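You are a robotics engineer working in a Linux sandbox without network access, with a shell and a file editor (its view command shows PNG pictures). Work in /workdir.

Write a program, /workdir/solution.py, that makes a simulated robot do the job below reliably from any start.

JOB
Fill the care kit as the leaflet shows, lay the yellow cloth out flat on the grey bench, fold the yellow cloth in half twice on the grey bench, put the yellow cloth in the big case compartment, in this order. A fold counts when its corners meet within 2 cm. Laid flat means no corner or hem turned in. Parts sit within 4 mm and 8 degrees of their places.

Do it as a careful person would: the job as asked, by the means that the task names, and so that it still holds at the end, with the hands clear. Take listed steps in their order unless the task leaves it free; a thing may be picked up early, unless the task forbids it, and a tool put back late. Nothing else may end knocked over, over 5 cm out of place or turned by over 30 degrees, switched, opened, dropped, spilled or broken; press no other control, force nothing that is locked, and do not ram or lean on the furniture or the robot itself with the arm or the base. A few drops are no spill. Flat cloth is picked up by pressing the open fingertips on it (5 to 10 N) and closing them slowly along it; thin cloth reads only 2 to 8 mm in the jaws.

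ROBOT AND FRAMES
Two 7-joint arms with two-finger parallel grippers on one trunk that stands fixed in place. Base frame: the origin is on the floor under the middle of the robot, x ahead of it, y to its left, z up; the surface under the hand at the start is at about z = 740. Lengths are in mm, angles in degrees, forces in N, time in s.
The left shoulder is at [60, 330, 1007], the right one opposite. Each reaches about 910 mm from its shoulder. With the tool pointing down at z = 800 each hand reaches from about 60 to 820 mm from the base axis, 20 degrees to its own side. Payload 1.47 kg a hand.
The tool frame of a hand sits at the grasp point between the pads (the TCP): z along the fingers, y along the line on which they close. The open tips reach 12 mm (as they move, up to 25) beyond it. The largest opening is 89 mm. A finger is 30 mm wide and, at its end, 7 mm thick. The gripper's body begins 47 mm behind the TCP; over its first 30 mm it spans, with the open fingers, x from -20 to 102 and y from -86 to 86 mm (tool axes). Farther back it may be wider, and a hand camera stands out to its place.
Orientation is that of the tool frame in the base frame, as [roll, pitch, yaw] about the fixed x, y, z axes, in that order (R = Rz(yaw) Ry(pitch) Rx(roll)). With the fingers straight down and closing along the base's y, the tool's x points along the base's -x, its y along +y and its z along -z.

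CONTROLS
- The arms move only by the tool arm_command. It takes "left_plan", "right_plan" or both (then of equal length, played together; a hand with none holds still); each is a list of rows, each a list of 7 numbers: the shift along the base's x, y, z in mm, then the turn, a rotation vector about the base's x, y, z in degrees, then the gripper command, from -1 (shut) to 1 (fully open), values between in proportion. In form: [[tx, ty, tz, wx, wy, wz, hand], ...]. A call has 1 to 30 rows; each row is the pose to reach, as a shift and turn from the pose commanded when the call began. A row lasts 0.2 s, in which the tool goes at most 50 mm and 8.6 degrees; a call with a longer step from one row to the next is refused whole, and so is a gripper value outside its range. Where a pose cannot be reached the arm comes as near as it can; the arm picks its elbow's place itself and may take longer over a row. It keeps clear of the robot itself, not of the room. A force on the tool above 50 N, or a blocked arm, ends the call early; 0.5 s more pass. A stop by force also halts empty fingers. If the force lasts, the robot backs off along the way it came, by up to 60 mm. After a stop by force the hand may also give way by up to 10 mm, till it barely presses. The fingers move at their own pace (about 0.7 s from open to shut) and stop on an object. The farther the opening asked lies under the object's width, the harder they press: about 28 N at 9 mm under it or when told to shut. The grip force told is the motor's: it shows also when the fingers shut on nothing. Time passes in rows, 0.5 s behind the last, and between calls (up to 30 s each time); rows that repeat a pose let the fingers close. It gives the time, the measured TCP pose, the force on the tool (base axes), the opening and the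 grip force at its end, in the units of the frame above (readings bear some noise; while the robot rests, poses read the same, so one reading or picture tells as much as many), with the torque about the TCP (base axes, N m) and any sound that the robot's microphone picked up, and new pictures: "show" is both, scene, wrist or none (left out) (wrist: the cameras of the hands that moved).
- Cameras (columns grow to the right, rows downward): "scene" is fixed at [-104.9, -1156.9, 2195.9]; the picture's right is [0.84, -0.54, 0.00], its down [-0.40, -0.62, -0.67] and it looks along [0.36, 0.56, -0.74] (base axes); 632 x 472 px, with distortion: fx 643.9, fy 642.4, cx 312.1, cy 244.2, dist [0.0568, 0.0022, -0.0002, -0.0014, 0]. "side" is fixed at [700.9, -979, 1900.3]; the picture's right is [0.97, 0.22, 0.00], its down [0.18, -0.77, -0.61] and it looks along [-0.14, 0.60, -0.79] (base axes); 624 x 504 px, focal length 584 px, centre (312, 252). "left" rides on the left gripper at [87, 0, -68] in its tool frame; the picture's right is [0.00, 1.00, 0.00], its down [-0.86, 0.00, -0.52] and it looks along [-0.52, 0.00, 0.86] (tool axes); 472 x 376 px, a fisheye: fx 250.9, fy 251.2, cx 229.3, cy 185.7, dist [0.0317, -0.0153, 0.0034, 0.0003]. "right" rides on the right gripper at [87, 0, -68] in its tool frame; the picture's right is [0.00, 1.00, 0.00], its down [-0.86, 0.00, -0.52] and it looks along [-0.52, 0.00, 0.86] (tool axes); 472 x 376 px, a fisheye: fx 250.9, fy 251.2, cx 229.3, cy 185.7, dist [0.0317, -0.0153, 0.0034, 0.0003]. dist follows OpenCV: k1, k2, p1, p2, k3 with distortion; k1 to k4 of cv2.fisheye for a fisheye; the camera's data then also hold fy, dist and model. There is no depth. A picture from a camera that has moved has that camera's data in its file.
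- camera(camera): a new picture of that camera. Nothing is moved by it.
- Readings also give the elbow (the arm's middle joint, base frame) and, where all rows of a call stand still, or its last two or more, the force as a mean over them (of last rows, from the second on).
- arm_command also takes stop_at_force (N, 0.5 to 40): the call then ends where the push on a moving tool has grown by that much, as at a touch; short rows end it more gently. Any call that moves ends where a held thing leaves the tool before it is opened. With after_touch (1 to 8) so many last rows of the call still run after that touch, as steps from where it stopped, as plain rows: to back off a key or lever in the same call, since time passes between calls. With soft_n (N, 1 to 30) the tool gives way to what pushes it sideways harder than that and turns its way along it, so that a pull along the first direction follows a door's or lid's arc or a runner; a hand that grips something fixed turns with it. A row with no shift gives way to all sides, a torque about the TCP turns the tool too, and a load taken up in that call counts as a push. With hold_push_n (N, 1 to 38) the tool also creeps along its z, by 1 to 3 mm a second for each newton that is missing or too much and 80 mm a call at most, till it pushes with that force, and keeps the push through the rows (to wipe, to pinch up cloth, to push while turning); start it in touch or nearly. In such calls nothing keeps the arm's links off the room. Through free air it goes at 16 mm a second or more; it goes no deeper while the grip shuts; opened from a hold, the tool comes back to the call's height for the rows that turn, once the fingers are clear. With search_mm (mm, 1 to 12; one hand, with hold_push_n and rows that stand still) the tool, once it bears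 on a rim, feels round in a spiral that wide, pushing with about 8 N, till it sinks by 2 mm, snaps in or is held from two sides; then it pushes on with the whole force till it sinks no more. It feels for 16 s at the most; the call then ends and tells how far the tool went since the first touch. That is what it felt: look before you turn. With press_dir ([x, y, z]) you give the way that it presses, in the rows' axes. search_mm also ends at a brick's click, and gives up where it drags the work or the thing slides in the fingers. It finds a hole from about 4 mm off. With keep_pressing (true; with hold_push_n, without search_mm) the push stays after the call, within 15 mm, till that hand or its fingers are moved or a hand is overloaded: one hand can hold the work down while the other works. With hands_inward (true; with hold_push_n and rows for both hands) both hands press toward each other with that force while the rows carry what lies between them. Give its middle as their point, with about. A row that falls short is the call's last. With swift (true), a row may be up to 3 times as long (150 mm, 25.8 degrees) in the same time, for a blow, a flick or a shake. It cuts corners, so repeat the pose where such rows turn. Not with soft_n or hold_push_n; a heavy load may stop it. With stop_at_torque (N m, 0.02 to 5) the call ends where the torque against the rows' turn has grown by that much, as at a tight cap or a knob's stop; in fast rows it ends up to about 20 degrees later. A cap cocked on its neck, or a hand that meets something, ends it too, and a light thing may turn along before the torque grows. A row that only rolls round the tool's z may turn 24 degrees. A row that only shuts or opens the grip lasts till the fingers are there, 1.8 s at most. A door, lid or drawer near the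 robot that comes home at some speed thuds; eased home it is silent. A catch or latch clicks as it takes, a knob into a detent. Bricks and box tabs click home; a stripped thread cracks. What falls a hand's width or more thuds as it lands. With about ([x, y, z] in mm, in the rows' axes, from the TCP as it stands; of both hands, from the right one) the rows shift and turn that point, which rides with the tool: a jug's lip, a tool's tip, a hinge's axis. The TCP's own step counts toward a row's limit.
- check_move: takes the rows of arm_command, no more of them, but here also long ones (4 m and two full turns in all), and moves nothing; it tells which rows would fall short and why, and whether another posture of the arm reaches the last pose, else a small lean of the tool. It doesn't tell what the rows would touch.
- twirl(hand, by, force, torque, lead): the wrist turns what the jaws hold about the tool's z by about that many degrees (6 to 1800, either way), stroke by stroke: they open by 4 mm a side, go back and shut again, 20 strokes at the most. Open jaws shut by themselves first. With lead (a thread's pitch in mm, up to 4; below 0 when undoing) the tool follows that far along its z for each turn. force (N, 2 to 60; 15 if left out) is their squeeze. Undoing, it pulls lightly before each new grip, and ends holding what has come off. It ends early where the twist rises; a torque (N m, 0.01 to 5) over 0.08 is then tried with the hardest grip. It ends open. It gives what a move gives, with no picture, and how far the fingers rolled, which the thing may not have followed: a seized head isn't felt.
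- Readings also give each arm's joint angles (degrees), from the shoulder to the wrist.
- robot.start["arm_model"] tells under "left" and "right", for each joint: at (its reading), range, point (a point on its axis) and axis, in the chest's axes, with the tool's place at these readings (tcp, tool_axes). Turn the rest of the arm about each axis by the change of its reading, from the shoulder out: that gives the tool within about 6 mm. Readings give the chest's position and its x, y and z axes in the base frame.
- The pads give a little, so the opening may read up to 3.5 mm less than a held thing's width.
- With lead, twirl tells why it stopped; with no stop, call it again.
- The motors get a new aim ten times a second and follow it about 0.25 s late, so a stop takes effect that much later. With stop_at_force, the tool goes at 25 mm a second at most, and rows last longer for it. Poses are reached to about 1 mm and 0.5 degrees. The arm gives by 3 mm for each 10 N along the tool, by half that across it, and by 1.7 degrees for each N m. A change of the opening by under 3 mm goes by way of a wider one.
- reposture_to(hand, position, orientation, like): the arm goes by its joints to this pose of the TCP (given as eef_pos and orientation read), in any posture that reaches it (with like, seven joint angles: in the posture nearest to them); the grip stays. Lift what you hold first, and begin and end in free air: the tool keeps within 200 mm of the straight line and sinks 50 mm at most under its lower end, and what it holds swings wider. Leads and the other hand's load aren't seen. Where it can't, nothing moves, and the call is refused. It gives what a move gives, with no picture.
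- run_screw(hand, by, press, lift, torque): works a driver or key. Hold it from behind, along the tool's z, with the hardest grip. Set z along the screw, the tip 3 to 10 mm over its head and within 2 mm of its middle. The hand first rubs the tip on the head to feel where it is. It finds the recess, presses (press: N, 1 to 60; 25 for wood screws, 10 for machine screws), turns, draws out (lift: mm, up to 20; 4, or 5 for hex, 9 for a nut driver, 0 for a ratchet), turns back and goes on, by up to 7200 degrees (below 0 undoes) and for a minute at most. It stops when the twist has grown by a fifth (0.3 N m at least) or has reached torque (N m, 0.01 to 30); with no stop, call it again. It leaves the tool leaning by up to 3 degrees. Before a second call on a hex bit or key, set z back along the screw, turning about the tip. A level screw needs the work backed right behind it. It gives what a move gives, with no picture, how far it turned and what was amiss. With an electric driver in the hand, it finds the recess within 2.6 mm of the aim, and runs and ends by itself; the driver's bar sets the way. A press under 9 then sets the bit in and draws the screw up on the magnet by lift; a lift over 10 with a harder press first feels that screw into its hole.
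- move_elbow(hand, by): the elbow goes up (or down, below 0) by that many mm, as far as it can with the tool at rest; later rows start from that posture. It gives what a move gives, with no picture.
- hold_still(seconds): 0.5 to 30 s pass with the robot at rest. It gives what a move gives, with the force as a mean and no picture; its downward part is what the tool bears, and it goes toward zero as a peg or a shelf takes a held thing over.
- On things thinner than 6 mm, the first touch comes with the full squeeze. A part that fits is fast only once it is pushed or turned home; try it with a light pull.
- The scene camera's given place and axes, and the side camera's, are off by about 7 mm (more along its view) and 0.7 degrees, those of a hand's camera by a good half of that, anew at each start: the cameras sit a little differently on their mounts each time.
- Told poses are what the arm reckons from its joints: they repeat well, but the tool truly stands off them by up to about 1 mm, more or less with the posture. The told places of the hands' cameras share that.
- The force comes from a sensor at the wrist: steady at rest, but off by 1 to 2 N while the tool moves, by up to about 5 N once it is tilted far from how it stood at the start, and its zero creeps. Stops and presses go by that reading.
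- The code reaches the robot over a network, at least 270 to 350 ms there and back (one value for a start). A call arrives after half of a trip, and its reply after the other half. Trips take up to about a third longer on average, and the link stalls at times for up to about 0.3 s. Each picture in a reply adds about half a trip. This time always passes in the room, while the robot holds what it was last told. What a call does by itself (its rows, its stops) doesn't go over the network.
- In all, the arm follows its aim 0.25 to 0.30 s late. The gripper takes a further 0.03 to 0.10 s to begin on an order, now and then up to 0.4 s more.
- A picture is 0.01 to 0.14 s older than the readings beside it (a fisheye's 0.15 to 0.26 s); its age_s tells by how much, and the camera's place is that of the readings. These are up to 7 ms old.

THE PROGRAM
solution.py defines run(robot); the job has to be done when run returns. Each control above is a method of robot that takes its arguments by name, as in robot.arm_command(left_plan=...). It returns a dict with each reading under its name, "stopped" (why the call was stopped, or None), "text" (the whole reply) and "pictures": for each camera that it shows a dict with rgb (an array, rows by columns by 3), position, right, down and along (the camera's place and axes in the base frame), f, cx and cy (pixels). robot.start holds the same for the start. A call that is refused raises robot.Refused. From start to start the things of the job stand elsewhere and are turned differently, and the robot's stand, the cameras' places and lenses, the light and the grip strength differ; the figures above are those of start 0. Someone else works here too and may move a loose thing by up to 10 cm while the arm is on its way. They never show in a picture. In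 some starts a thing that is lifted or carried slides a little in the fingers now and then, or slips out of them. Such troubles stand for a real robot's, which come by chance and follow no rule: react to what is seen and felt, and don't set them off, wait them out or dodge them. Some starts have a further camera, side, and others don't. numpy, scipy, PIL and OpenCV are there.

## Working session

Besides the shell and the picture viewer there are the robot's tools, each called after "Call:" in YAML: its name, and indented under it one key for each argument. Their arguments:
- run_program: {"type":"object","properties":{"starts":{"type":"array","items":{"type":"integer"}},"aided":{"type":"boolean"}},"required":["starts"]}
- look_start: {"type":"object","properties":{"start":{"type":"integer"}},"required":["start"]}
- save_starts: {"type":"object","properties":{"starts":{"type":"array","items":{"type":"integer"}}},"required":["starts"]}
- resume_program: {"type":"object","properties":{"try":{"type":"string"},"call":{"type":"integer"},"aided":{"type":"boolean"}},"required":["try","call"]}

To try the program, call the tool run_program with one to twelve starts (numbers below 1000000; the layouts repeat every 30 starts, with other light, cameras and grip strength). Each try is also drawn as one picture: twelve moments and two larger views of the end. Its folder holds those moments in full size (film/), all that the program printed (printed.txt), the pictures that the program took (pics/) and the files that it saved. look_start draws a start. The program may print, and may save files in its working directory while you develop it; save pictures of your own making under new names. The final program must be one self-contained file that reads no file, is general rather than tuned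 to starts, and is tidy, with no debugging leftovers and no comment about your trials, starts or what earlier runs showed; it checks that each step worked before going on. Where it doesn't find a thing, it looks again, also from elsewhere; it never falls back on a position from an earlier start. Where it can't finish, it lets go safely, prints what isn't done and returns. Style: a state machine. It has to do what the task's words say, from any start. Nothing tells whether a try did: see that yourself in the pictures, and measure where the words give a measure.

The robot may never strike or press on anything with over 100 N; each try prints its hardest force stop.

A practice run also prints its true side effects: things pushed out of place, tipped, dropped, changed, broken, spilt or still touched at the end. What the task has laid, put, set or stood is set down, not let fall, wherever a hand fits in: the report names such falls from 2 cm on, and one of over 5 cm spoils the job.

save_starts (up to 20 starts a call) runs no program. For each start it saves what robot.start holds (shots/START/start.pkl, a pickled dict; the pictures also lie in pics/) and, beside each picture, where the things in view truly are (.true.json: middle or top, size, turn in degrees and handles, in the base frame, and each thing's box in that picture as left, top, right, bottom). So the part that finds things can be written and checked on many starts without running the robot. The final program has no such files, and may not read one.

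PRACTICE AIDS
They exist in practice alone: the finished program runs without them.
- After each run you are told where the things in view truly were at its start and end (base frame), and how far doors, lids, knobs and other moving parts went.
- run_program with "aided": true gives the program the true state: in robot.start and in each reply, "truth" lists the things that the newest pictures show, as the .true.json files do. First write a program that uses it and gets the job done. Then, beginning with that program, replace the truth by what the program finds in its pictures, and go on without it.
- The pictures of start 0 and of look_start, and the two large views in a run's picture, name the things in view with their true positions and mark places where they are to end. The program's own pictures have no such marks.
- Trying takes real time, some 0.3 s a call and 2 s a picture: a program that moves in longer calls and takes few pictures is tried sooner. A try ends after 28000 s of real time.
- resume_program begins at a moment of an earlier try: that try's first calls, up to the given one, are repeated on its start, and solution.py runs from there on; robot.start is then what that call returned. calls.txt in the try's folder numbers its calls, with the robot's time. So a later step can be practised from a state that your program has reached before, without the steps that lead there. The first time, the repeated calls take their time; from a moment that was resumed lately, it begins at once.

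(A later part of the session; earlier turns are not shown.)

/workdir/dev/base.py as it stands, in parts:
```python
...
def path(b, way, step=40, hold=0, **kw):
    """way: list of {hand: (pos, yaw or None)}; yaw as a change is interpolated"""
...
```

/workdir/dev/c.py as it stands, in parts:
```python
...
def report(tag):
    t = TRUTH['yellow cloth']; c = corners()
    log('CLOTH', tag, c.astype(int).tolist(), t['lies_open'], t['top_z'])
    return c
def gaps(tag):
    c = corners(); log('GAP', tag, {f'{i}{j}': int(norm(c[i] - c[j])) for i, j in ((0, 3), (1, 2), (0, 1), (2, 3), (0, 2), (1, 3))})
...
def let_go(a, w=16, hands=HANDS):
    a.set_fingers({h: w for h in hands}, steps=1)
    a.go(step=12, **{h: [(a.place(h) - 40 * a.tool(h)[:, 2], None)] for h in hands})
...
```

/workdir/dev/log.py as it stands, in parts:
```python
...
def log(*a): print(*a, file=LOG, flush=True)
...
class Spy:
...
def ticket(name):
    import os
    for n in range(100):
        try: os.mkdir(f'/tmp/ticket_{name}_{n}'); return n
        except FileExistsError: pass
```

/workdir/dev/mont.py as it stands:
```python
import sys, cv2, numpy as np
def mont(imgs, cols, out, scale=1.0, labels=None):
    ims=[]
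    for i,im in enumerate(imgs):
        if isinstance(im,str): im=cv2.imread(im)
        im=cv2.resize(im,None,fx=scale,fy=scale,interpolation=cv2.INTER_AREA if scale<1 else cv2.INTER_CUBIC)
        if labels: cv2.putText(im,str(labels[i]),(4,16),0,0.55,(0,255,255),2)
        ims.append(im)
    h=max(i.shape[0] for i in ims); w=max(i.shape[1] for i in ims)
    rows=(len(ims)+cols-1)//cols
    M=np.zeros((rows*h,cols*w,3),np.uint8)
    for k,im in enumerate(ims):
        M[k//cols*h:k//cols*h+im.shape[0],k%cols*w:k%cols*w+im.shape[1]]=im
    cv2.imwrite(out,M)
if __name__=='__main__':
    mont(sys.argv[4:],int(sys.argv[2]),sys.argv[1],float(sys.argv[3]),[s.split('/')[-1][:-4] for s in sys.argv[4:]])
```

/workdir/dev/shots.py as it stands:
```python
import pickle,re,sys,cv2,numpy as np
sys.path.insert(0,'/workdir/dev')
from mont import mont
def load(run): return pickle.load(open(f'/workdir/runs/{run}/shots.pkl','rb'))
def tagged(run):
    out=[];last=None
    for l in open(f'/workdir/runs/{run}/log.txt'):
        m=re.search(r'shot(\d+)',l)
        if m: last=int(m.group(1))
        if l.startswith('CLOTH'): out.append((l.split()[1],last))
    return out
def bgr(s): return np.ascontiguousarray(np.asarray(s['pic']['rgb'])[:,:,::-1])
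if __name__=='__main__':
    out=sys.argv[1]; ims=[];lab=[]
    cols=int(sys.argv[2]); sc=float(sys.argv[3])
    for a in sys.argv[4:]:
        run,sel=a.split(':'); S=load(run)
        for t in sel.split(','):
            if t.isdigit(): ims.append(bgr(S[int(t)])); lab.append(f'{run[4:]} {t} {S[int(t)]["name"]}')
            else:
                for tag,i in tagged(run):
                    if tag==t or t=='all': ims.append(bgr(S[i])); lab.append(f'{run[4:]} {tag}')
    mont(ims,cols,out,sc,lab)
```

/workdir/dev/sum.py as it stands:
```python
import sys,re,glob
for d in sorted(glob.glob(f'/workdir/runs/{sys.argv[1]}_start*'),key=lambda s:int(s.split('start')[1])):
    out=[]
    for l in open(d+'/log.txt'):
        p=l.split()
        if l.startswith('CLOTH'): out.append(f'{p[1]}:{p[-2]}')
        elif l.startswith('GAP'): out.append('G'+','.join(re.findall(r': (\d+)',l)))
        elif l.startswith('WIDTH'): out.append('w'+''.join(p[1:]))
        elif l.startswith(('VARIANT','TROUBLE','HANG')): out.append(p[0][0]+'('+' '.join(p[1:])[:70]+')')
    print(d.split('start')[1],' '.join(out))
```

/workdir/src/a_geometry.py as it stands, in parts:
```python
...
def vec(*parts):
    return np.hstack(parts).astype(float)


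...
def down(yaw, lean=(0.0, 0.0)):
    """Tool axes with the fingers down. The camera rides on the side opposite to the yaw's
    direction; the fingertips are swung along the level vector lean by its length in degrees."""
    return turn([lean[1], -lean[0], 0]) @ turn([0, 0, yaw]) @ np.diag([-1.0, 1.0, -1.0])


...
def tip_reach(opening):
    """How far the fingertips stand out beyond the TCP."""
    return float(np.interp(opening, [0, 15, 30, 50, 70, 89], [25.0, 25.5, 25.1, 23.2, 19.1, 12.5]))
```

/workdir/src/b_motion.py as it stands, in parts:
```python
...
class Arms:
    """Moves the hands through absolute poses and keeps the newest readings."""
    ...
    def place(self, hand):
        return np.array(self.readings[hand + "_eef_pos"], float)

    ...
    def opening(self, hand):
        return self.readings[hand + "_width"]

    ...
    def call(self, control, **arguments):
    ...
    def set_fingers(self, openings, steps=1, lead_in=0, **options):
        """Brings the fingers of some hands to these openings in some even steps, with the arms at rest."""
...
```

Call:
run_program:
  starts: [1,3,4,5,6,12,16,19,20,9,24,15]
  aided: true

```text
start 1: the program ran to its end; ended at 127 s after 45 calls; force stops 0; side effects: none; picture: runs/026_start1/film.png
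truly, at the start (base frame, mm): wax tin middle [666.0, -120.0, 765.0], turned 135.0 degrees; round sponge middle [628.0, -496.0, 763.0], turned -73.0 degrees; oil bottle middle [732.0, -401.0, 773.0], turned 121.0 degrees; grease tub middle [589.0, -260.0, 770.0], turned -153.0 degrees; paint bottle middle [686.0, -326.0, 777.0], turned -105.0 degrees; saddle brush middle [673.0, -247.0, 768.0], turned 124.0 degrees; yellow cloth middle [558.0, 264.0, 755.0], its own corners [[452.0, 201.0, 741.0], [540.0, 260.0, 741.0], [669.0, 381.0, 741.0], [609.0, 181.0, 741.0]], 27% lying open; grey bench top [685.0, -100.0, 740.0], turned -90.0 degrees; big case compartment top [443.0, -237.0, 757.0], turned -90.0 degrees; care kit case middle [443.0, -300.0, 767.0], turned -90.0 degrees
truly, at the end (base frame, mm): wax tin middle [666.0, -120.0, 765.0], turned 135.0 degrees; round sponge middle [628.0, -496.0, 763.0], turned -73.0 degrees; oil bottle middle [732.0, -401.0, 773.0], turned 121.0 degrees; grease tub middle [589.0, -260.0, 770.0], turned -153.0 degrees; paint bottle middle [686.0, -326.0, 777.0], turned -105.0 degrees; saddle brush middle [673.0, -247.0, 768.0], turned 124.0 degrees; yellow cloth middle [406.0, 236.0, 747.0], its own corners [[270.0, 212.0, 655.0], [432.0, 296.0, 741.0], [619.0, 282.0, 746.0], [411.0, 221.0, 741.0]], 29% lying open; grey bench top [685.0, -100.0, 740.0], turned -90.0 degrees; big case compartment top [443.0, -237.0, 757.0], turned -90.0 degrees; care kit work board middle [515.0, -300.0, 746.0], turned -90.0 degrees; care kit case middle [443.0, -300.0, 767.0], turned -90.0 degrees; care kit leaflet middle [840.0, -307.0, 873.0], turned -90.0 degrees

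start 3: the program ran to its end; ended at 100 s after 33 calls; force stops 0; side effects: care cloth is still touched; picture: runs/026_start3/film.png
truly, at the start (base frame, mm): wax tin middle [533.0, -95.0, 765.0], turned 174.0 degrees; round sponge middle [491.0, -457.0, 755.0], turned -22.0 degrees; oil bottle middle [550.0, -432.0, 790.0], turned 93.0 degrees; grease tub middle [639.0, -154.0, 758.0], turned -89.0 degrees; paint bottle middle [477.0, -335.0, 777.0], turned 71.0 degrees; saddle brush middle [576.0, -334.0, 768.0], turned 103.0 degrees; yellow cloth middle [539.0, 314.0, 758.0], its own corners [[412.0, 306.0, 742.0], [515.0, 314.0, 741.0], [658.0, 398.0, 741.0], [546.0, 247.0, 741.0]], 25% lying open; grey bench top [585.0, -50.0, 740.0], turned -90.0 degrees; big case compartment top [343.0, -187.0, 757.0], turned -90.0 degrees; care kit work board middle [415.0, -250.0, 746.0], turned -90.0 degrees; care kit case middle [343.0, -250.0, 767.0], turned -90.0 degrees; care kit leaflet middle [766.0, -254.0, 873.0], turned -94.0 degrees
truly, at the end (base frame, mm): wax tin middle [533.0, -95.0, 765.0], turned 174.0 degrees; round sponge middle [491.0, -457.0, 755.0], turned -22.0 degrees; oil bottle middle [550.0, -432.0, 790.0], turned 93.0 degrees; grease tub middle [639.0, -154.0, 758.0], turned -89.0 degrees; paint bottle middle [477.0, -335.0, 777.0], turned 71.0 degrees; saddle brush middle [576.0, -334.0, 768.0], turned 103.0 degrees; yellow cloth middle [405.0, 148.0, 742.0], its own corners [[267.0, -23.0, 741.0], [243.0, 290.0, 746.0], [555.0, 306.0, 741.0], [554.0, 19.0, 757.0]], 92% lying open; grey bench top [585.0, -50.0, 740.0], turned -90.0 degrees; big case compartment top [343.0, -187.0, 757.0], turned -90.0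 degrees; care kit work board middle [415.0, -250.0, 746.0], turned -90.0 degrees; care kit leaflet middle [766.0, -254.0, 873.0], turned -94.0 degrees; care kit case middle [343.0, -250.0, 767.0], turned -90.0 degrees

start 4: the program ran to its end; ended at 364 s after 132 calls; force stops 0; side effects: care case is still touched; care cloth is still touched; picture: runs/026_start4/film.png
truly, at the start (base frame, mm): wax tin middle [552.0, -156.0, 762.0], turned 34.0 degrees; round sponge middle [491.0, -241.0, 767.0], turned -101.0 degrees; oil bottle middle [591.0, -254.0, 790.0], turned -176.0 degrees; grease tub middle [487.0, -371.0, 770.0], turned -72.0 degrees; paint bottle middle [551.0, -482.0, 777.0], turned -5.0 degrees; saddle brush middle [537.0, -560.0, 764.0], turned -109.0 degrees; yellow cloth middle [502.0, 257.0, 758.0], its own corners [[388.0, 267.0, 741.0], [478.0, 241.0, 745.0], [630.0, 296.0, 741.0], [515.0, 183.0, 741.0]], 22% lying open; grey bench top [585.0, -150.0, 740.0], turned -90.0 degrees; big case compartment top [343.0, -287.0, 757.0], turned -90.0 degrees; care kit leaflet middle [761.0, -368.0, 873.0], turned -87.0 degrees; care kit work board middle [415.0, -350.0, 746.0], turned -90.0 degrees; care kit case middle [343.0, -350.0, 767.0], turned -90.0 degrees
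truly, at the end (base frame, mm): wax tin middle [542.0, -162.0, 764.0], turned 14.0 degrees; round sponge middle [479.0, -246.0, 767.0], turned -99.0 degrees; oil bottle middle [579.0, -255.0, 790.0], turned -174.0 degrees; grease tub middle [480.0, -376.0, 770.0], turned -70.0 degrees; paint bottle middle [549.0, -485.0, 777.0], turned -2.0 degrees; saddle brush middle [538.0, -563.0, 764.0], turned -109.0 degrees; yellow cloth middle [354.0, -288.0, 774.0], its own corners [[260.0, -349.0, 759.0], [318.0, -204.0, 770.0], [407.0, -154.0, 746.0], [322.0, -289.0, 757.0]], 28% lying open; grey bench top [585.0, -150.0, 740.0], turned -90.0 degrees; big case compartment top [327.0, -306.0, 757.0], turned -86.0 degrees; care kit work board middle [408.0, -358.0, 746.0], turned -88.0 degrees; care kit case middle [332.0, -369.0, 767.0], turned -86.0 degrees; care kit leaflet middle [761.0, -368.0, 873.0], turned -87.0 degrees

start 5: the program ran to its end; ended at 310 s after 109 calls; force stops 0; side effects: none; picture: runs/026_start5/film.png
truly, at the start (base frame, mm): wax tin middle [540.0, -28.0, 753.0], turned -110.0 degrees; round sponge middle [612.0, -126.0, 762.0], turned 171.0 degrees; oil bottle middle [548.0, -485.0, 778.0], turned 65.0 degrees; grease tub middle [508.0, -368.0, 770.0], turned -171.0 degrees; paint bottle middle [474.0, -457.0, 765.0], turned 141.0 degrees; saddle brush middle [532.0, -237.0, 768.0], turned 177.0 degrees; yellow cloth middle [500.0, 364.0, 757.0], its own corners [[380.0, 367.0, 741.0], [478.0, 355.0, 741.0], [642.0, 427.0, 741.0], [497.0, 283.0, 740.0]], 27% lying open; grey bench top [585.0, -50.0, 740.0], turned -90.0 degrees; big case compartment top [343.0, -187.0, 757.0], turned -90.0 degrees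; care kit work board middle [415.0, -250.0, 746.0], turned -90.0 degrees; care kit case middle [343.0, -250.0, 767.0], turned -90.0 degrees; care kit leaflet middle [769.0, -227.0, 873.0], turned -86.0 degrees
truly, at the end (base frame, mm): wax tin middle [539.0, -33.0, 753.0], turned -110.0 degrees; round sponge middle [612.0, -126.0, 762.0], turned 171.0 degrees; oil bottle middle [548.0, -485.0, 778.0], turned 65.0 degrees; grease tub middle [508.0, -368.0, 770.0], turned -171.0 degrees; paint bottle middle [474.0, -457.0, 765.0], turned 141.0 degrees; saddle brush middle [532.0, -237.0, 768.0], turned 177.0 degrees; yellow cloth middle [338.0, -200.0, 767.0], its own corners [[299.0, -179.0, 758.0], [272.0, -128.0, 759.0], [268.0, -110.0, 758.0], [249.0, -166.0, 758.0]], 23% lying open; grey bench top [585.0, -50.0, 740.0], turned -90.0 degrees; big case compartment top [343.0, -187.0, 757.0], turned -90.0 degrees; care kit case middle [343.0, -250.0, 767.0], turned -90.0 degrees; care kit work board middle [415.0, -250.0, 746.0], turned -90.0 degrees; care kit leaflet middle [769.0, -227.0, 873.0], turned -86.0 degrees

start 6: the program ran to its end; ended at 272 s after 101 calls; force stops 0; side effects: none; picture: runs/026_start6/film.png
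truly, at the start (base frame, mm): wax tin middle [528.0, -167.0, 765.0], turned 108.0 degrees; round sponge middle [522.0, -251.0, 767.0], turned -178.0 degrees; oil bottle middle [486.0, -462.0, 790.0], turned 59.0 degrees; grease tub middle [581.0, -248.0, 770.0], turned 63.0 degrees; paint bottle middle [591.0, -313.0, 777.0], turned -32.0 degrees; saddle brush middle [577.0, -424.0, 768.0], turned -14.0 degrees; yellow cloth middle [458.0, 273.0, 758.0], its own corners [[339.0, 258.0, 741.0], [446.0, 262.0, 741.0], [582.0, 349.0, 741.0], [474.0, 198.0, 741.0]], 24% lying open; grey bench top [585.0, -150.0, 740.0], turned -90.0 degrees; big case compartment top [343.0, -287.0, 757.0], turned -90.0 degrees; care kit work board middle [415.0, -350.0, 746.0], turned -90.0 degrees; care kit case middle [343.0, -350.0, 767.0], turned -90.0 degrees
truly, at the end (base frame, mm): wax tin middle [528.0, -167.0, 765.0], turned 108.0 degrees; round sponge middle [522.0, -251.0, 767.0], turned -178.0 degrees; oil bottle middle [486.0, -462.0, 790.0], turned 59.0 degrees; grease tub middle [581.0, -248.0, 770.0], turned 63.0 degrees; paint bottle middle [591.0, -313.0, 777.0], turned -32.0 degrees; saddle brush middle [577.0, -424.0, 768.0], turned -14.0 degrees; yellow cloth middle [309.0, -196.0, 770.0], its own corners [[265.0, -44.0, 741.0], [270.0, -139.0, 753.0], [400.0, -223.0, 758.0], [370.0, -150.0, 774.0]], 32% lying open; grey bench top [585.0, -150.0, 740.0], turned -90.0 degrees; big case compartment top [343.0, -287.0, 757.0], turned -90.0 degrees; care kit case middle [343.0, -350.0, 767.0], turned -90.0 degrees; care kit work board middle [415.0, -350.0, 746.0], turned -90.0 degrees; care kit leaflet middle [774.0, -333.0, 873.0], turned -95.0 degrees

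start 12: the program ran to its end; ended at 275 s after 101 calls; force stops 0; side effects: none; picture: runs/026_start12/film.png
truly, at the start (base frame, mm): wax tin middle [606.0, -134.0, 765.0], turned 7.0 degrees; round sponge middle [580.0, -456.0, 760.0], turned 163.0 degrees; oil bottle middle [536.0, -247.0, 790.0], turned -133.0 degrees; grease tub middle [537.0, -192.0, 770.0], turned 89.0 degrees; paint bottle middle [668.0, -384.0, 765.0], turned -93.0 degrees; saddle brush middle [623.0, -250.0, 768.0], turned -90.0 degrees; yellow cloth middle [521.0, 290.0, 759.0], its own corners [[396.0, 292.0, 743.0], [503.0, 299.0, 741.0], [674.0, 318.0, 741.0], [466.0, 239.0, 746.0]], 27% lying open; grey bench top [635.0, -50.0, 740.0], turned -90.0 degrees; big case compartment top [393.0, -187.0, 757.0], turned -90.0 degrees; care kit work board middle [465.0, -250.0, 746.0], turned -90.0 degrees; care kit case middle [393.0, -250.0, 767.0], turned -90.0 degrees; care kit leaflet middle [825.0, -250.0, 873.0], turned -85.0 degrees
truly, at the end (base frame, mm): wax tin middle [606.0, -134.0, 765.0], turned 7.0 degrees; round sponge middle [580.0, -456.0, 760.0], turned 163.0 degrees; oil bottle middle [536.0, -247.0, 790.0], turned -133.0 degrees; grease tub middle [537.0, -192.0, 770.0], turned 89.0 degrees; paint bottle middle [668.0, -384.0, 765.0], turned -93.0 degrees; saddle brush middle [623.0, -250.0, 768.0], turned -90.0 degrees; yellow cloth middle [386.0, -204.0, 772.0], its own corners [[350.0, -173.0, 771.0], [352.0, -121.0, 763.0], [298.0, -171.0, 759.0], [295.0, -173.0, 757.0]], 19% lying open; grey bench top [635.0, -50.0, 740.0], turned -90.0 degrees; big case compartment top [393.0, -187.0, 757.0], turned -90.0 degrees; care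 kit case middle [393.0, -250.0, 767.0], turned -90.0 degrees; care kit work board middle [465.0, -250.0, 746.0], turned -90.0 degrees; care kit leaflet middle [825.0, -250.0, 873.0], turned -85.0 degrees

start 16: the program ran to its end; ended at 85 s after 27 calls; force stops 0; side effects: none; picture: runs/026_start16/film.png
truly, at the start (base frame, mm): wax tin middle [547.0, -180.0, 765.0], turned 94.0 degrees; round sponge middle [505.0, -310.0, 767.0], turned -90.0 degrees; oil bottle middle [574.0, -448.0, 790.0], turned 82.0 degrees; grease tub middle [493.0, -370.0, 770.0], turned -25.0 degrees; paint bottle middle [502.0, -507.0, 777.0], turned 165.0 degrees; saddle brush middle [599.0, -291.0, 768.0], turned -79.0 degrees; yellow cloth middle [484.0, 216.0, 760.0], its own corners [[381.0, 152.0, 741.0], [468.0, 211.0, 740.0], [572.0, 340.0, 741.0], [494.0, 154.0, 741.0]], 27% lying open; grey bench top [585.0, -150.0, 740.0], turned -90.0 degrees; big case compartment top [343.0, -287.0, 757.0], turned -90.0 degrees; care kit work board middle [415.0, -350.0, 746.0], turned -90.0 degrees; care kit case middle [343.0, -350.0, 767.0], turned -90.0 degrees; care kit leaflet middle [744.0, -346.0, 873.0], turned -90.0 degrees
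truly, at the end (base frame, mm): wax tin middle [547.0, -180.0, 765.0], turned 94.0 degrees; round sponge middle [505.0, -310.0, 767.0], turned -90.0 degrees; oil bottle middle [574.0, -448.0, 790.0], turned 82.0 degrees; grease tub middle [493.0, -370.0, 770.0], turned -25.0 degrees; paint bottle middle [502.0, -507.0, 777.0], turned 165.0 degrees; saddle brush middle [599.0, -291.0, 768.0], turned -79.0 degrees; yellow cloth middle [446.0, 18.0, 745.0], its own corners [[415.0, -138.0, 741.0], [278.0, 109.0, 741.0], [569.0, 203.0, 744.0], [495.0, -60.0, 741.0]], 67% lying open; grey bench top [585.0, -150.0, 740.0], turned -90.0 degrees; big case compartment top [343.0, -287.0, 757.0], turned -90.0 degrees; care kit work board middle [415.0, -350.0, 746.0], turned -90.0 degrees; care kit case middle [343.0, -350.0, 767.0], turned -90.0 degrees; care kit leaflet middle [744.0, -346.0, 873.0], turned -90.0 degrees

start 19: the program ran to its end; ended at 301 s after 109 calls; force stops 0; side effects: none; picture: runs/026_start19/film.png
truly, at the start (base frame, mm): wax tin middle [584.0, -144.0, 765.0], turned -56.0 degrees; round sponge middle [500.0, -148.0, 767.0], turned 120.0 degrees; oil bottle middle [598.0, -476.0, 778.0], turned -40.0 degrees; grease tub middle [511.0, -33.0, 758.0], turned 94.0 degrees; paint bottle middle [548.0, -339.0, 777.0], turned -58.0 degrees; saddle brush middle [573.0, -250.0, 768.0], turned -90.0 degrees; yellow cloth middle [487.0, 308.0, 760.0], its own corners [[376.0, 277.0, 741.0], [467.0, 297.0, 741.0], [626.0, 398.0, 741.0], [470.0, 259.0, 751.0]], 26% lying open; grey bench top [585.0, -50.0, 740.0], turned -90.0 degrees; big case compartment top [343.0, -187.0, 757.0], turned -90.0 degrees; care kit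 work board middle [415.0, -250.0, 746.0], turned -90.0 degrees; care kit case middle [343.0, -250.0, 767.0], turned -90.0 degrees; care kit leaflet middle [782.0, -236.0, 873.0], turned -97.0 degrees
truly, at the end (base frame, mm): wax tin middle [584.0, -144.0, 765.0], turned -56.0 degrees; round sponge middle [500.0, -148.0, 767.0], turned 120.0 degrees; oil bottle middle [598.0, -476.0, 778.0], turned -40.0 degrees; grease tub middle [511.0, -33.0, 758.0], turned 94.0 degrees; paint bottle middle [548.0, -339.0, 777.0], turned -58.0 degrees; saddle brush middle [573.0, -250.0, 768.0], turned -90.0 degrees; yellow cloth middle [313.0, -206.0, 774.0], its own corners [[311.0, -239.0, 758.0], [229.0, -127.0, 742.0], [431.0, -96.0, 761.0], [264.0, -278.0, 758.0]], 39% lying open; grey bench top [585.0, -50.0, 740.0], turned -90.0 degrees; big case compartment top [343.0, -187.0, 757.0], turned -90.0 degrees; care kit case middle [343.0, -250.0, 767.0], turned -90.0 degrees; care kit work board middle [415.0, -250.0, 746.0], turned -90.0 degrees

start 20: the program ran to its end; ended at 317 s after 114 calls; force stops 0; side effects: none; picture: runs/026_start20/film.png
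truly, at the start (base frame, mm): wax tin middle [551.0, -145.0, 765.0], turned 41.0 degrees; round sponge middle [648.0, -159.0, 767.0], turned -23.0 degrees; oil bottle middle [708.0, -380.0, 755.0], turned -99.0 degrees; grease tub middle [550.0, -290.0, 770.0], turned -90.0 degrees; paint bottle middle [590.0, -379.0, 777.0], turned 33.0 degrees; saddle brush middle [634.0, -475.0, 755.0], turned 179.0 degrees; yellow cloth middle [576.0, 307.0, 758.0], its own corners [[466.0, 282.0, 741.0], [554.0, 315.0, 741.0], [694.0, 396.0, 741.0], [618.0, 220.0, 741.0]], 26% lying open; grey bench top [635.0, -50.0, 740.0], turned -90.0 degrees; big case compartment top [393.0, -187.0, 757.0], turned -90.0 degrees; care kit case middle [393.0, -250.0, 767.0], turned -90.0 degrees
truly, at the end (base frame, mm): wax tin middle [551.0, -145.0, 765.0], turned 41.0 degrees; round sponge middle [648.0, -159.0, 767.0], turned -23.0 degrees; oil bottle middle [708.0, -380.0, 755.0], turned -99.0 degrees; grease tub middle [550.0, -290.0, 770.0], turned -90.0 degrees; paint bottle middle [590.0, -379.0, 777.0], turned 33.0 degrees; saddle brush middle [634.0, -475.0, 755.0], turned 179.0 degrees; yellow cloth middle [408.0, -205.0, 772.0], its own corners [[381.0, -336.0, 800.0], [402.0, -94.0, 779.0], [383.0, -86.0, 811.0], [313.0, -299.0, 789.0]], 27% lying open; grey bench top [635.0, -50.0, 740.0], turned -90.0 degrees; big case compartment top [393.0, -187.0, 757.0], turned -90.0 degrees; care kit case middle [393.0, -250.0, 767.0], turned -90.0 degrees; care kit work board middle [465.0, -250.0, 746.0], turned -90.0 degrees; care kit leaflet middle [831.0, -268.0, 873.0], turned -84.0 degrees

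start 9: the program ran to its end; ended at 306 s after 109 calls; force stops 0; side effects: care cloth is still touched; picture: runs/026_start9/film.png
truly, at the start (base frame, mm): wax tin middle [549.0, -387.0, 765.0], turned -22.0 degrees; round sponge middle [619.0, -302.0, 767.0], turned -78.0 degrees; oil bottle middle [648.0, -451.0, 790.0], turned -96.0 degrees; grease tub middle [544.0, -314.0, 770.0], turned -149.0 degrees; paint bottle middle [568.0, -518.0, 777.0], turned 32.0 degrees; saddle brush middle [576.0, -134.0, 763.0], turned 50.0 degrees; yellow cloth middle [486.0, 220.0, 761.0], its own corners [[377.0, 167.0, 743.0], [468.0, 201.0, 740.0], [579.0, 331.0, 741.0], [498.0, 148.0, 741.0]], 26% lying open; grey bench top [635.0, -150.0, 740.0], turned -90.0 degrees; big case compartment top [393.0, -287.0, 757.0], turned -90.0 degrees; care kit case middle [393.0, -350.0, 767.0], turned -90.0 degrees
truly, at the end (base frame, mm): wax tin middle [549.0, -387.0, 765.0], turned -22.0 degrees; round sponge middle [619.0, -302.0, 767.0], turned -78.0 degrees; oil bottle middle [648.0, -451.0, 790.0], turned -96.0 degrees; grease tub middle [544.0, -314.0, 770.0], turned -149.0 degrees; paint bottle middle [568.0, -518.0, 777.0], turned 32.0 degrees; saddle brush middle [577.0, -136.0, 763.0], turned 45.0 degrees; yellow cloth middle [366.0, -352.0, 780.0], its own corners [[367.0, -399.0, 785.0], [301.0, -243.0, 772.0], [310.0, -224.0, 772.0], [315.0, -355.0, 776.0]], 20% lying open; grey bench top [635.0, -150.0, 740.0], turned -90.0 degrees; big case compartment top [393.0, -287.0, 757.0], turned -90.0 degrees; care kit work board middle [465.0, -350.0, 746.0], turned -90.0 degrees; care kit case middle [393.0, -350.0, 767.0], turned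 -90.0 degrees; care kit leaflet middle [811.0, -323.0, 873.0], turned -92.0 degrees

start 24: the program ran to its end; ended at 350 s after 122 calls; force stops 0; side effects: none; picture: runs/026_start24/film.png
truly, at the start (base frame, mm): wax tin middle [570.0, -134.0, 753.0], turned -48.0 degrees; round sponge middle [644.0, -263.0, 767.0], turned 75.0 degrees; oil bottle middle [669.0, -464.0, 778.0], turned -173.0 degrees; grease tub middle [551.0, -366.0, 770.0], turned -96.0 degrees; paint bottle middle [569.0, -425.0, 777.0], turned -123.0 degrees; saddle brush middle [623.0, -350.0, 768.0], turned -90.0 degrees; yellow cloth middle [535.0, 198.0, 760.0], its own corners [[416.0, 183.0, 741.0], [525.0, 190.0, 741.0], [621.0, 301.0, 741.0], [529.0, 127.0, 741.0]], 26% lying open; grey bench top [635.0, -150.0, 740.0], turned -90.0 degrees; big case compartment top [393.0, -287.0, 757.0], turned -90.0 degrees; care kit work board middle [465.0, -350.0, 746.0], turned -90.0 degrees; care kit case middle [393.0, -350.0, 767.0], turned -90.0 degrees; care kit leaflet middle [810.0, -355.0, 873.0], turned -90.0 degrees
truly, at the end (base frame, mm): wax tin middle [580.0, -136.0, 753.0], turned -66.0 degrees; round sponge middle [644.0, -263.0, 767.0], turned 75.0 degrees; oil bottle middle [669.0, -464.0, 778.0], turned -173.0 degrees; grease tub middle [551.0, -366.0, 770.0], turned -96.0 degrees; paint bottle middle [569.0, -425.0, 777.0], turned -123.0 degrees; saddle brush middle [623.0, -350.0, 768.0], turned -90.0 degrees; yellow cloth middle [353.0, -314.0, 774.0], its own corners [[315.0, -237.0, 762.0], [263.0, -255.0, 741.0], [376.0, -284.0, 758.0], [332.0, -342.0, 759.0]], 25% lying open; grey bench top [635.0, -150.0, 740.0], turned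 -90.0 degrees; big case compartment top [393.0, -287.0, 757.0], turned -90.0 degrees; care kit work board middle [465.0, -350.0, 746.0], turned -90.0 degrees; care kit case middle [393.0, -350.0, 767.0], turned -90.0 degrees; care kit leaflet middle [810.0, -355.0, 873.0], turned -90.0 degrees

start 15: the program ran to its end; ended at 296 s after 110 calls; force stops 0; side effects: care cloth is still touched; picture: runs/026_start15/film.png
truly, at the start (base frame, mm): wax tin middle [648.0, -136.0, 753.0], turned 67.0 degrees; round sponge middle [663.0, -469.0, 767.0], turned 135.0 degrees; oil bottle middle [594.0, -528.0, 790.0], turned -20.0 degrees; grease tub middle [687.0, -566.0, 758.0], turned 1.0 degrees; paint bottle middle [695.0, -403.0, 777.0], turned 61.0 degrees; saddle brush middle [644.0, -306.0, 768.0], turned 167.0 degrees; yellow cloth middle [590.0, 276.0, 756.0], its own corners [[471.0, 251.0, 741.0], [564.0, 263.0, 741.0], [694.0, 371.0, 741.0], [620.0, 192.0, 741.0]], 24% lying open; grey bench top [685.0, -150.0, 740.0], turned -90.0 degrees; big case compartment top [443.0, -287.0, 757.0], turned -90.0 degrees; care kit case middle [443.0, -350.0, 767.0], turned -90.0 degrees
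truly, at the end (base frame, mm): wax tin middle [648.0, -136.0, 753.0], turned 67.0 degrees; round sponge middle [663.0, -469.0, 767.0], turned 135.0 degrees; oil bottle middle [594.0, -528.0, 790.0], turned -20.0 degrees; grease tub middle [687.0, -566.0, 758.0], turned 1.0 degrees; paint bottle middle [695.0, -403.0, 777.0], turned 61.0 degrees; saddle brush middle [644.0, -306.0, 768.0], turned 167.0 degrees; yellow cloth middle [442.0, -325.0, 774.0], its own corners [[397.0, -338.0, 758.0], [379.0, -223.0, 761.0], [365.0, -215.0, 760.0], [442.0, -329.0, 758.0]], 24% lying open; grey bench top [685.0, -150.0, 740.0], turned -90.0 degrees; big case compartment top [443.0, -287.0, 757.0], turned -90.0 degrees; care kit work board middle [515.0, -350.0, 746.0], turned -90.0 degrees; care kit case middle [443.0, -350.0, 767.0], turned -90.0 degrees; care kit leaflet middle [873.0, -320.0, 873.0], turned -81.0 degrees
```

```bash
cd /workdir; python3 dev/sum.py 026 | sed 's/, /,/g'
```

```text
1 w[0.8] missed:0.27 w[0.0] missed:0.28 w[1.6] fetched:0.45 w[2.0,1.2] flat1:0.29 T(not flat)
3 w[2.0] fetched:0.26 w[0.0,1.5] missed:0.26 w[1.2,2.0] T(stopped in row 18 (left hand): the held thing left the tool; the comma)
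4 w[1.6] fetched:0.54 w[1.9,0.0] missed:0.53 w[1.9,1.6] flat1:0.92 A:0.93 B:0.95 A:0.93 B:0.97 V(f1 52) w[1.9,1.9] fold1:0.51 G44,36,311,304,334,279 V(f2 56 3 0) w[3.2,12.0] H([146,125,150,150]) fold2:0.27 G51,126,42,100,134,76 V(c edge 28 5) w[3.5,1.6] H([154,136,34,153]) again:0.32 G44,140,105,205,203,136 V(c edge 40 10) w[2.4,9.9] H([143,108,48,140]) again:0.29 G81,124,154,231,269,144 V(c edge 18 5) w[2.9,1.6] H([170,90,31,190]) T(the left hand fell short)
5 w[2.2] fetched:0.58 w[2.5,1.4] flat1:0.92 A:0.97 B:0.98 V(f1 40) w[2.2,2.2] fold1:0.51 G7,7,314,313,320,307 V(f2 56 3 0) w[10.8,3.2] H([141,122,139,142]) fold2:0.29 G7,17,36,35,30,43 V(c on 40 3) w[2.2,3.2] H([134,133,134,132]) again:0.26 G18,24,58,38,49,41 V(c edge 28 12) w[2.2,4.7] H([151,132,137,126]) again:0.27 G27,9,58,52,66,43 V(c on 52 3) w[2.5,3.6] H([128,97,105,104]) case:0.23 G51,18,57,59,75,44
6 w[1.8] fetched:0.6 w[2.4,1.8] flat1:0.93 A:1.0 V(f1 26) w[0.0,0.0] fold1:0.96 G306,300,314,305,435,430 V(f2 48 3 0) w[2.1,2.1] H([155,155,136,139]) fold2:0.39 G178,156,116,25,202,132 V(c edge 40 10) w[0.0,2.1] H([142,142,-6,142]) again:0.38 G195,140,102,162,194,226 V(c edge 18 5) w[0.0,1.8] H([164,164,39,135]) again:0.26 G151,80,90,108,153,141 V(c edge 28 5) w[3.1,0.0] H([197,184,-6,161]) case:0.32 G152,154,95,80,224,102
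9 w[1.7] fetched:0.47 w[2.0,2.0] flat1:0.85 A:0.97 B:0.98 V(f1 40) w[2.0,2.0] fold1:0.5 G9,8,312,311,320,303 V(f2 52 3 (54,30)) w[29.1,29.7] w[3.1,3.1] H([126,122,140,140]) fold2:0.27 G25,19,4,7,23,22 V(c edge 40 10) w[2.8,2.0] H([142,118,117,120]) again:0.25 G23,25,37,21,44,20 V(c edge 18 5) w[2.0,1.7] H([164,125,140,164]) again:0.35 G19,9,175,175,182,167 V(c edge 28 5) w[0.0,1.7] H([94,165,173,148]) T(the left hand fell short)
12 w[2.0] fetched:0.43 w[2.3,2.0] flat1:0.9 A:1.0 V(f1 52) w[2.0,2.0] fold1:0.51 G6,13,309,314,320,303 V(f2 48 3 0) w[2.9,2.0] H([142,135,155,155]) fold2:0.28 G60,61,3,56,64,57 V(c edge 28 12) w[3.2,1.6] H([154,134,103,103]) again:0.27 G82,61,25,27,85,60 V(c on 52 3) w[12.0,4.0] H([123,90,123,114]) again:0.21 G57,26,71,32,47,39 V(c on 40 3) w[2.0,6.0] H([134,73,124,106]) case:0.19 G56,73,52,4,53,77
15 w[0.0] missed:0.25 w[1.5] fetched:0.61 w[2.4,1.5] flat1:0.95 A:0.98 V(f1 52) w[2.0,2.0] fold1:0.52 G7,7,312,312,319,305 V(f2 66 3 (52,26)) w[26.0,26.4] w[5.3,11.6] H([125,107,125,133]) fold2:0.26 G25,15,41,59,43,57 V(c edge 18 5) w[2.0,2.0] H([165,143,145,165]) again:0.27 G41,12,76,113,85,106 V(c edge 28 5) w[6.5,1.5] H([154,119,123,146]) again:0.28 G67,16,111,180,125,170 V(c edge 40 10) w[11.2,2.4] H([164,107,126,165]) T(the left hand fell short)
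16 w[1.7] fetched:0.49 w[2.3,2.1] flat1:0.67 T(not flat)
19 w[2.7] fetched:0.36 w[11.7,1.5] flat1:0.92 A:0.97 B:0.99 V(f1 26) w[0.0,1.2] fold1:0.46 G145,260,278,192,228,136 V(f2 52 6 0) w[0.0,2.7] H([123,152,152,22]) fold2:0.29 G125,177,94,208,84,44 V(c edge 28 5) w[2.1,2.4] H([52,155,-10,131]) again:0.31 G102,196,88,198,110,97 V(c edge 40 10) w[2.1,2.1] H([38,142,-10,113]) again:0.31 G108,174,97,187,84,98 V(c edge 18 5) w[2.1,0.9] H([135,203,-5,146]) case:0.39 G61,205,139,247,186,155
20 w[0.0] missed:0.27 w[1.6] fetched:0.49 w[2.0,1.6] flat1:0.96 A:1.0 V(f1 52) w[2.0,2.0] fold1:0.51 G32,37,315,305,317,306 V(f2 52 3 (54,30)) w[30.0,29.6] w[1.6,2.7] H([123,120,140,137]) fold2:0.29 G35,19,15,36,25,45 V(c on 40 3) w[2.3,2.0] H([133,104,100,127]) again:0.32 G39,45,129,193,171,155 V(c edge 28 12) w[2.7,2.0] H([154,88,86,148]) again:0.39 G122,53,221,208,274,159 V(c on 52 3) w[2.7,3.1] H([3,9,35,90]) case:0.27 G78,38,243,225,250,223
24 w[1.5] fetched:0.28 w[0.0,1.5] missed:0.28 w[1.9,1.5] flat1:0.84 A:0.97 B:0.98 V(f1 26) w[0.0,0.0] fold1:0.96 G301,303,311,308,432,432 V(f2 66 3 (52,26)) w[25.5,25.9] w[1.9,1.9] H([133,133,110,121]) fold2:0.36 G100,238,112,32,127,212 V(c edge 28 12) w[1.5,1.5] H([155,155,-13,153]) again:0.35 G163,208,104,224,105,133 V(c on 52 3) w[1.9,1.9] H([123,123,39,123]) again:0.24 G116,101,104,162,47,156 V(c on 40 3) w[0.0,2.2] H([159,176,124,122]) T(the left hand fell short)
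```

```bash
cd /workdir; grep -B7 'CLOTH fold2' runs/026_start9/log.txt | cut -c1-200; grep -h 'CLOTH fold2' runs/026_start*/log.txt | awk '{print $NF}' | tr '\n' ' '
cat > dev/e17.py <<'E'
def outline(u, v):
    q = np.array(TRUTH['yellow cloth']['corners'])[:, :2]; pu, pv = np.sort(q @ u), np.sort(q @ v)
    return pu[:2].mean(), pu[2:].mean(), pv[:2].mean(), pv[2:].mean()
def work(robot):
    a = Arms(Spy(robot)); a.call('camera', camera='left'); t = ticket('e17')
    cx, cy = 393, -350; ex, ey = vec(1, 0), vec(0, 1); report('before'); gaps('before')
    x0, x1, y0, y1 = outline(ex, ey); log('OUTLINE', x0, x1, y0, y1); xm = (x0 + x1) / 2
    a.go(left=[(vec(cx + 60, cy + 520, 1020), None)])
    if t == 0:
        a.asked['right'] = 60
        a.go(right=[(vec(x0 - 50, y0, 900), down(0)), (vec(x0 - 45, y0 + 5, 790), down(0))], wait=2, show='wrist')
        a.go(right=[(vec(x0 - 50, y0, 900), down(0))])
    tilt, w, depth = [(35, 36, 6), (20, 44, 2), (45, 36, 10)][t]; log('VARIANT', tilt, w, depth)
    R = down(0, ey * tilt); across = R[:, 1] * np.sign(R[2, 1])
    a.asked['right'] = w
    def tcp(edge, w): return edge + across * w / 2 - R[:, 2] * tip_reach(w)
    low = vec(xm, y0 + depth, 740 + 7 * np.sin(np.radians(tilt)) + 1)
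    a.go(right=[(tcp(low, w) + [0, -25, 90], R), (tcp(low, w) + [0, -25, 15], None)])
    a.go(step=8, wait=1, show='wrist', right=[(tcp(low, w) + [0, -20, 0], None), (tcp(low, w), None)])
    a.set_fingers({'right': 0}, steps=5, show='wrist'); log('WIDTH', a.opening('right'))
    p = a.place('right') + 25 * R[:, 2]
    def go(*tips, **k): a.go(step=12, right=[(vec(q) - 25 * R[:, 2], None) for q in tips], **k)
    go((cx, cy + 270, 765), wait=1, show='both'); report('near'); gaps('near')
    go((cx, cy + 200, 815), (cx, cy + 150, 822), wait=1, show='both'); report('rim')
    go((cx, cy + 60, 810), wait=1, show='both'); report('over')
    go((cx, cy - 8, 800), (cx, cy - 12, 772), wait=1, show='both'); report('in')
    let_go(a, 24, ['right'])
    a.go(right=[(vec(cx, cy + 23, 950), down(90))], wait=1, show='wrist'); report('case'); gaps('case')
E
./mk e17
```

```text
HANG [126, 122, 140, 140]
  #69 [204.9 r29] arm_com   L [483.3, 19.1, 769.7] y-180 j7 76 w3.1 F[0.2, 0.2, -0.1] R [356.6, 19.5, 769.9] y-0 j7 -175 w3.1 F[0.7, -0.3, 0.6] 
  #70 [206.4 r8] arm_com   L [483.5, 19.2, 769.9] y-179 j7 76 w20.4 F[0.2, 0.2, -0.2] R [356.7, 19.6, 769.9] y-0 j7 -175 w19.9 F[0.5, -0.2, 0.2] 
  #71 [208.0 r8] arm_com   L [482.9, 1.8, 806.3] y-180 j7 75 w20.4 F[0.1, 0.6, 0.0] R [356.6, 2.9, 806.3] y0 j7 -175 w19.9 F[0.2, 0.2, 0.3] 
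  #72 [211.8 r4] arm_com   L [438.5, 245.1, 929.7] y-180 j7 52 w20.4 F[0.2, 0.3, 0.0] R [437.6, -105.8, 930.6] y0 j7 -176 w19.9 F[0.4, 0.0, 0.3] 
  #73 [216.7 r5] arm_com   L [437.6, 130.2, 1020.2] y-90 j7 133 w88.8 F[0.6, -0.1, 0.2] R [437.4, -230.0, 980.1] y0 j7 -176 w19.9 F[0.8, -0.1, 0.3] 
  #74 [None r2] camera left shot11 
CLOTH fold2 [[341, 150, 741], [343, 153, 744], [351, 171, 745], [357, 170, 741]] 0.27 763.0
779.0 760.0 790.0 763.0 773.0 775.0 758.0 784.0 763.0 
```

```bash
cd /workdir; sed -i 's/R = down(0, ey \* tilt)/R = down(180, ey * tilt)/' dev/e17.py; ./mk e17
```

```text
(no output)
```

Call:
resume_program:
  try: "026_start9"
  call: 74
  aided: true

```text
start 9: the program ran to its end; ended at 258 s after 15 calls; force stops 0; side effects: none; picture: runs/027_start9/film.png
truly, at the start (base frame, mm): wax tin middle [549.0, -387.0, 765.0], turned -22.0 degrees; round sponge middle [619.0, -302.0, 767.0], turned -78.0 degrees; oil bottle middle [648.0, -451.0, 790.0], turned -96.0 degrees; grease tub middle [544.0, -314.0, 770.0], turned -149.0 degrees; paint bottle middle [568.0, -518.0, 777.0], turned 32.0 degrees; saddle brush middle [576.0, -134.0, 763.0], turned 50.0 degrees; yellow cloth middle [486.0, 220.0, 761.0], its own corners [[377.0, 167.0, 743.0], [468.0, 201.0, 740.0], [579.0, 331.0, 741.0], [498.0, 148.0, 741.0]], 26% lying open; grey bench top [635.0, -150.0, 740.0], turned -90.0 degrees; big case compartment top [393.0, -287.0, 757.0], turned -90.0 degrees; care kit case middle [393.0, -350.0, 767.0], turned -90.0 degrees
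truly, at the end (base frame, mm): wax tin middle [549.0, -387.0, 765.0], turned -22.0 degrees; round sponge middle [619.0, -302.0, 767.0], turned -78.0 degrees; oil bottle middle [648.0, -451.0, 790.0], turned -96.0 degrees; grease tub middle [544.0, -314.0, 770.0], turned -149.0 degrees; paint bottle middle [568.0, -518.0, 777.0], turned 32.0 degrees; saddle brush middle [577.0, -136.0, 763.0], turned 45.0 degrees; yellow cloth middle [388.0, -299.0, 760.0], its own corners [[312.0, -230.0, 758.0], [314.0, -232.0, 761.0], [320.0, -214.0, 762.0], [326.0, -215.0, 758.0]], 26% lying open; grey bench top [635.0, -150.0, 740.0], turned -90.0 degrees; big case compartment top [393.0, -292.0, 757.0], turned -90.0 degrees; care kit case middle [393.0, -355.0, 767.0], turned -90.0 degrees; care kit work board middle [465.0, -350.0, 746.0], turned -90.0 degrees; care kit leaflet middle [811.0, -323.0, 873.0], turned -92.0 degrees
```

```bash
cd /workdir; grep -v '^  #' runs/027_start9/log.txt; tail -n 3 runs/027_start9/log.txt | cut -c1-250; python3 - <<'E'
import sys; sys.path.insert(0,'dev')
from shots import *
S=load('027_start9'); print([(i,s['name']) for i,s in enumerate(S)])
R=[s for s in S if s['name']=='right']
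mont([bgr(s) for s in R[-8:]],4,'v/a.png',0.9,['']*8)
E
```

```text
CLOTH before [[341, 150, 741], [343, 153, 744], [351, 171, 745], [357, 170, 741]] 0.27 763.0
GAP before {'03': 25, '12': 19, '01': 4, '23': 7, '02': 23, '13': 22}
OUTLINE 343.0 492.0 1.0 163.5
VARIANT 35 36 6
WIDTH 2.0
CLOTH near [[318, 56, 741], [321, 60, 744], [329, 77, 745], [335, 77, 741]] 0.26 773.0
GAP near {'03': 27, '12': 18, '01': 5, '23': 7, '02': 24, '13': 22}
CLOTH rim [[315, -98, 741], [317, -95, 744], [324, -77, 745], [331, -77, 741]] 0.2 831.0
CLOTH over [[304, -185, 781], [305, -188, 782], [310, -177, 796], [317, -170, 785]] 0.22 818.0
CLOTH in [[313, -225, 758], [315, -227, 761], [320, -209, 762], [326, -211, 758]] 0.25 779.0
CLOTH case [[312, -230, 758], [314, -232, 761], [320, -214, 762], [326, -215, 758]] 0.26 777.0
GAP case {'03': 20, '12': 19, '01': 4, '23': 7, '02': 18, '13': 21}
  #15 [257.7 r7] arm_com  shot13 R [393.9, -327.0, 950.0] y90 j7 92 w24.1 F[0.3, 0.1, 0.0] 
CLOTH case [[312, -230, 758], [314, -232, 761], [320, -214, 762], [326, -215, 758]] 0.26 777.0
GAP case {'03': 20, '12': 19, '01': 4, '23': 7, '02': 18, '13': 21}
[(0, 'left'), (1, 'left'), (2, 'right'), (3, 'right'), (4, 'right'), (5, 'scene'), (6, 'right'), (7, 'scene'), (8, 'right'), (9, 'scene'), (10, 'right'), (11, 'scene'), (12, 'right'), (13, 'right')]
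```

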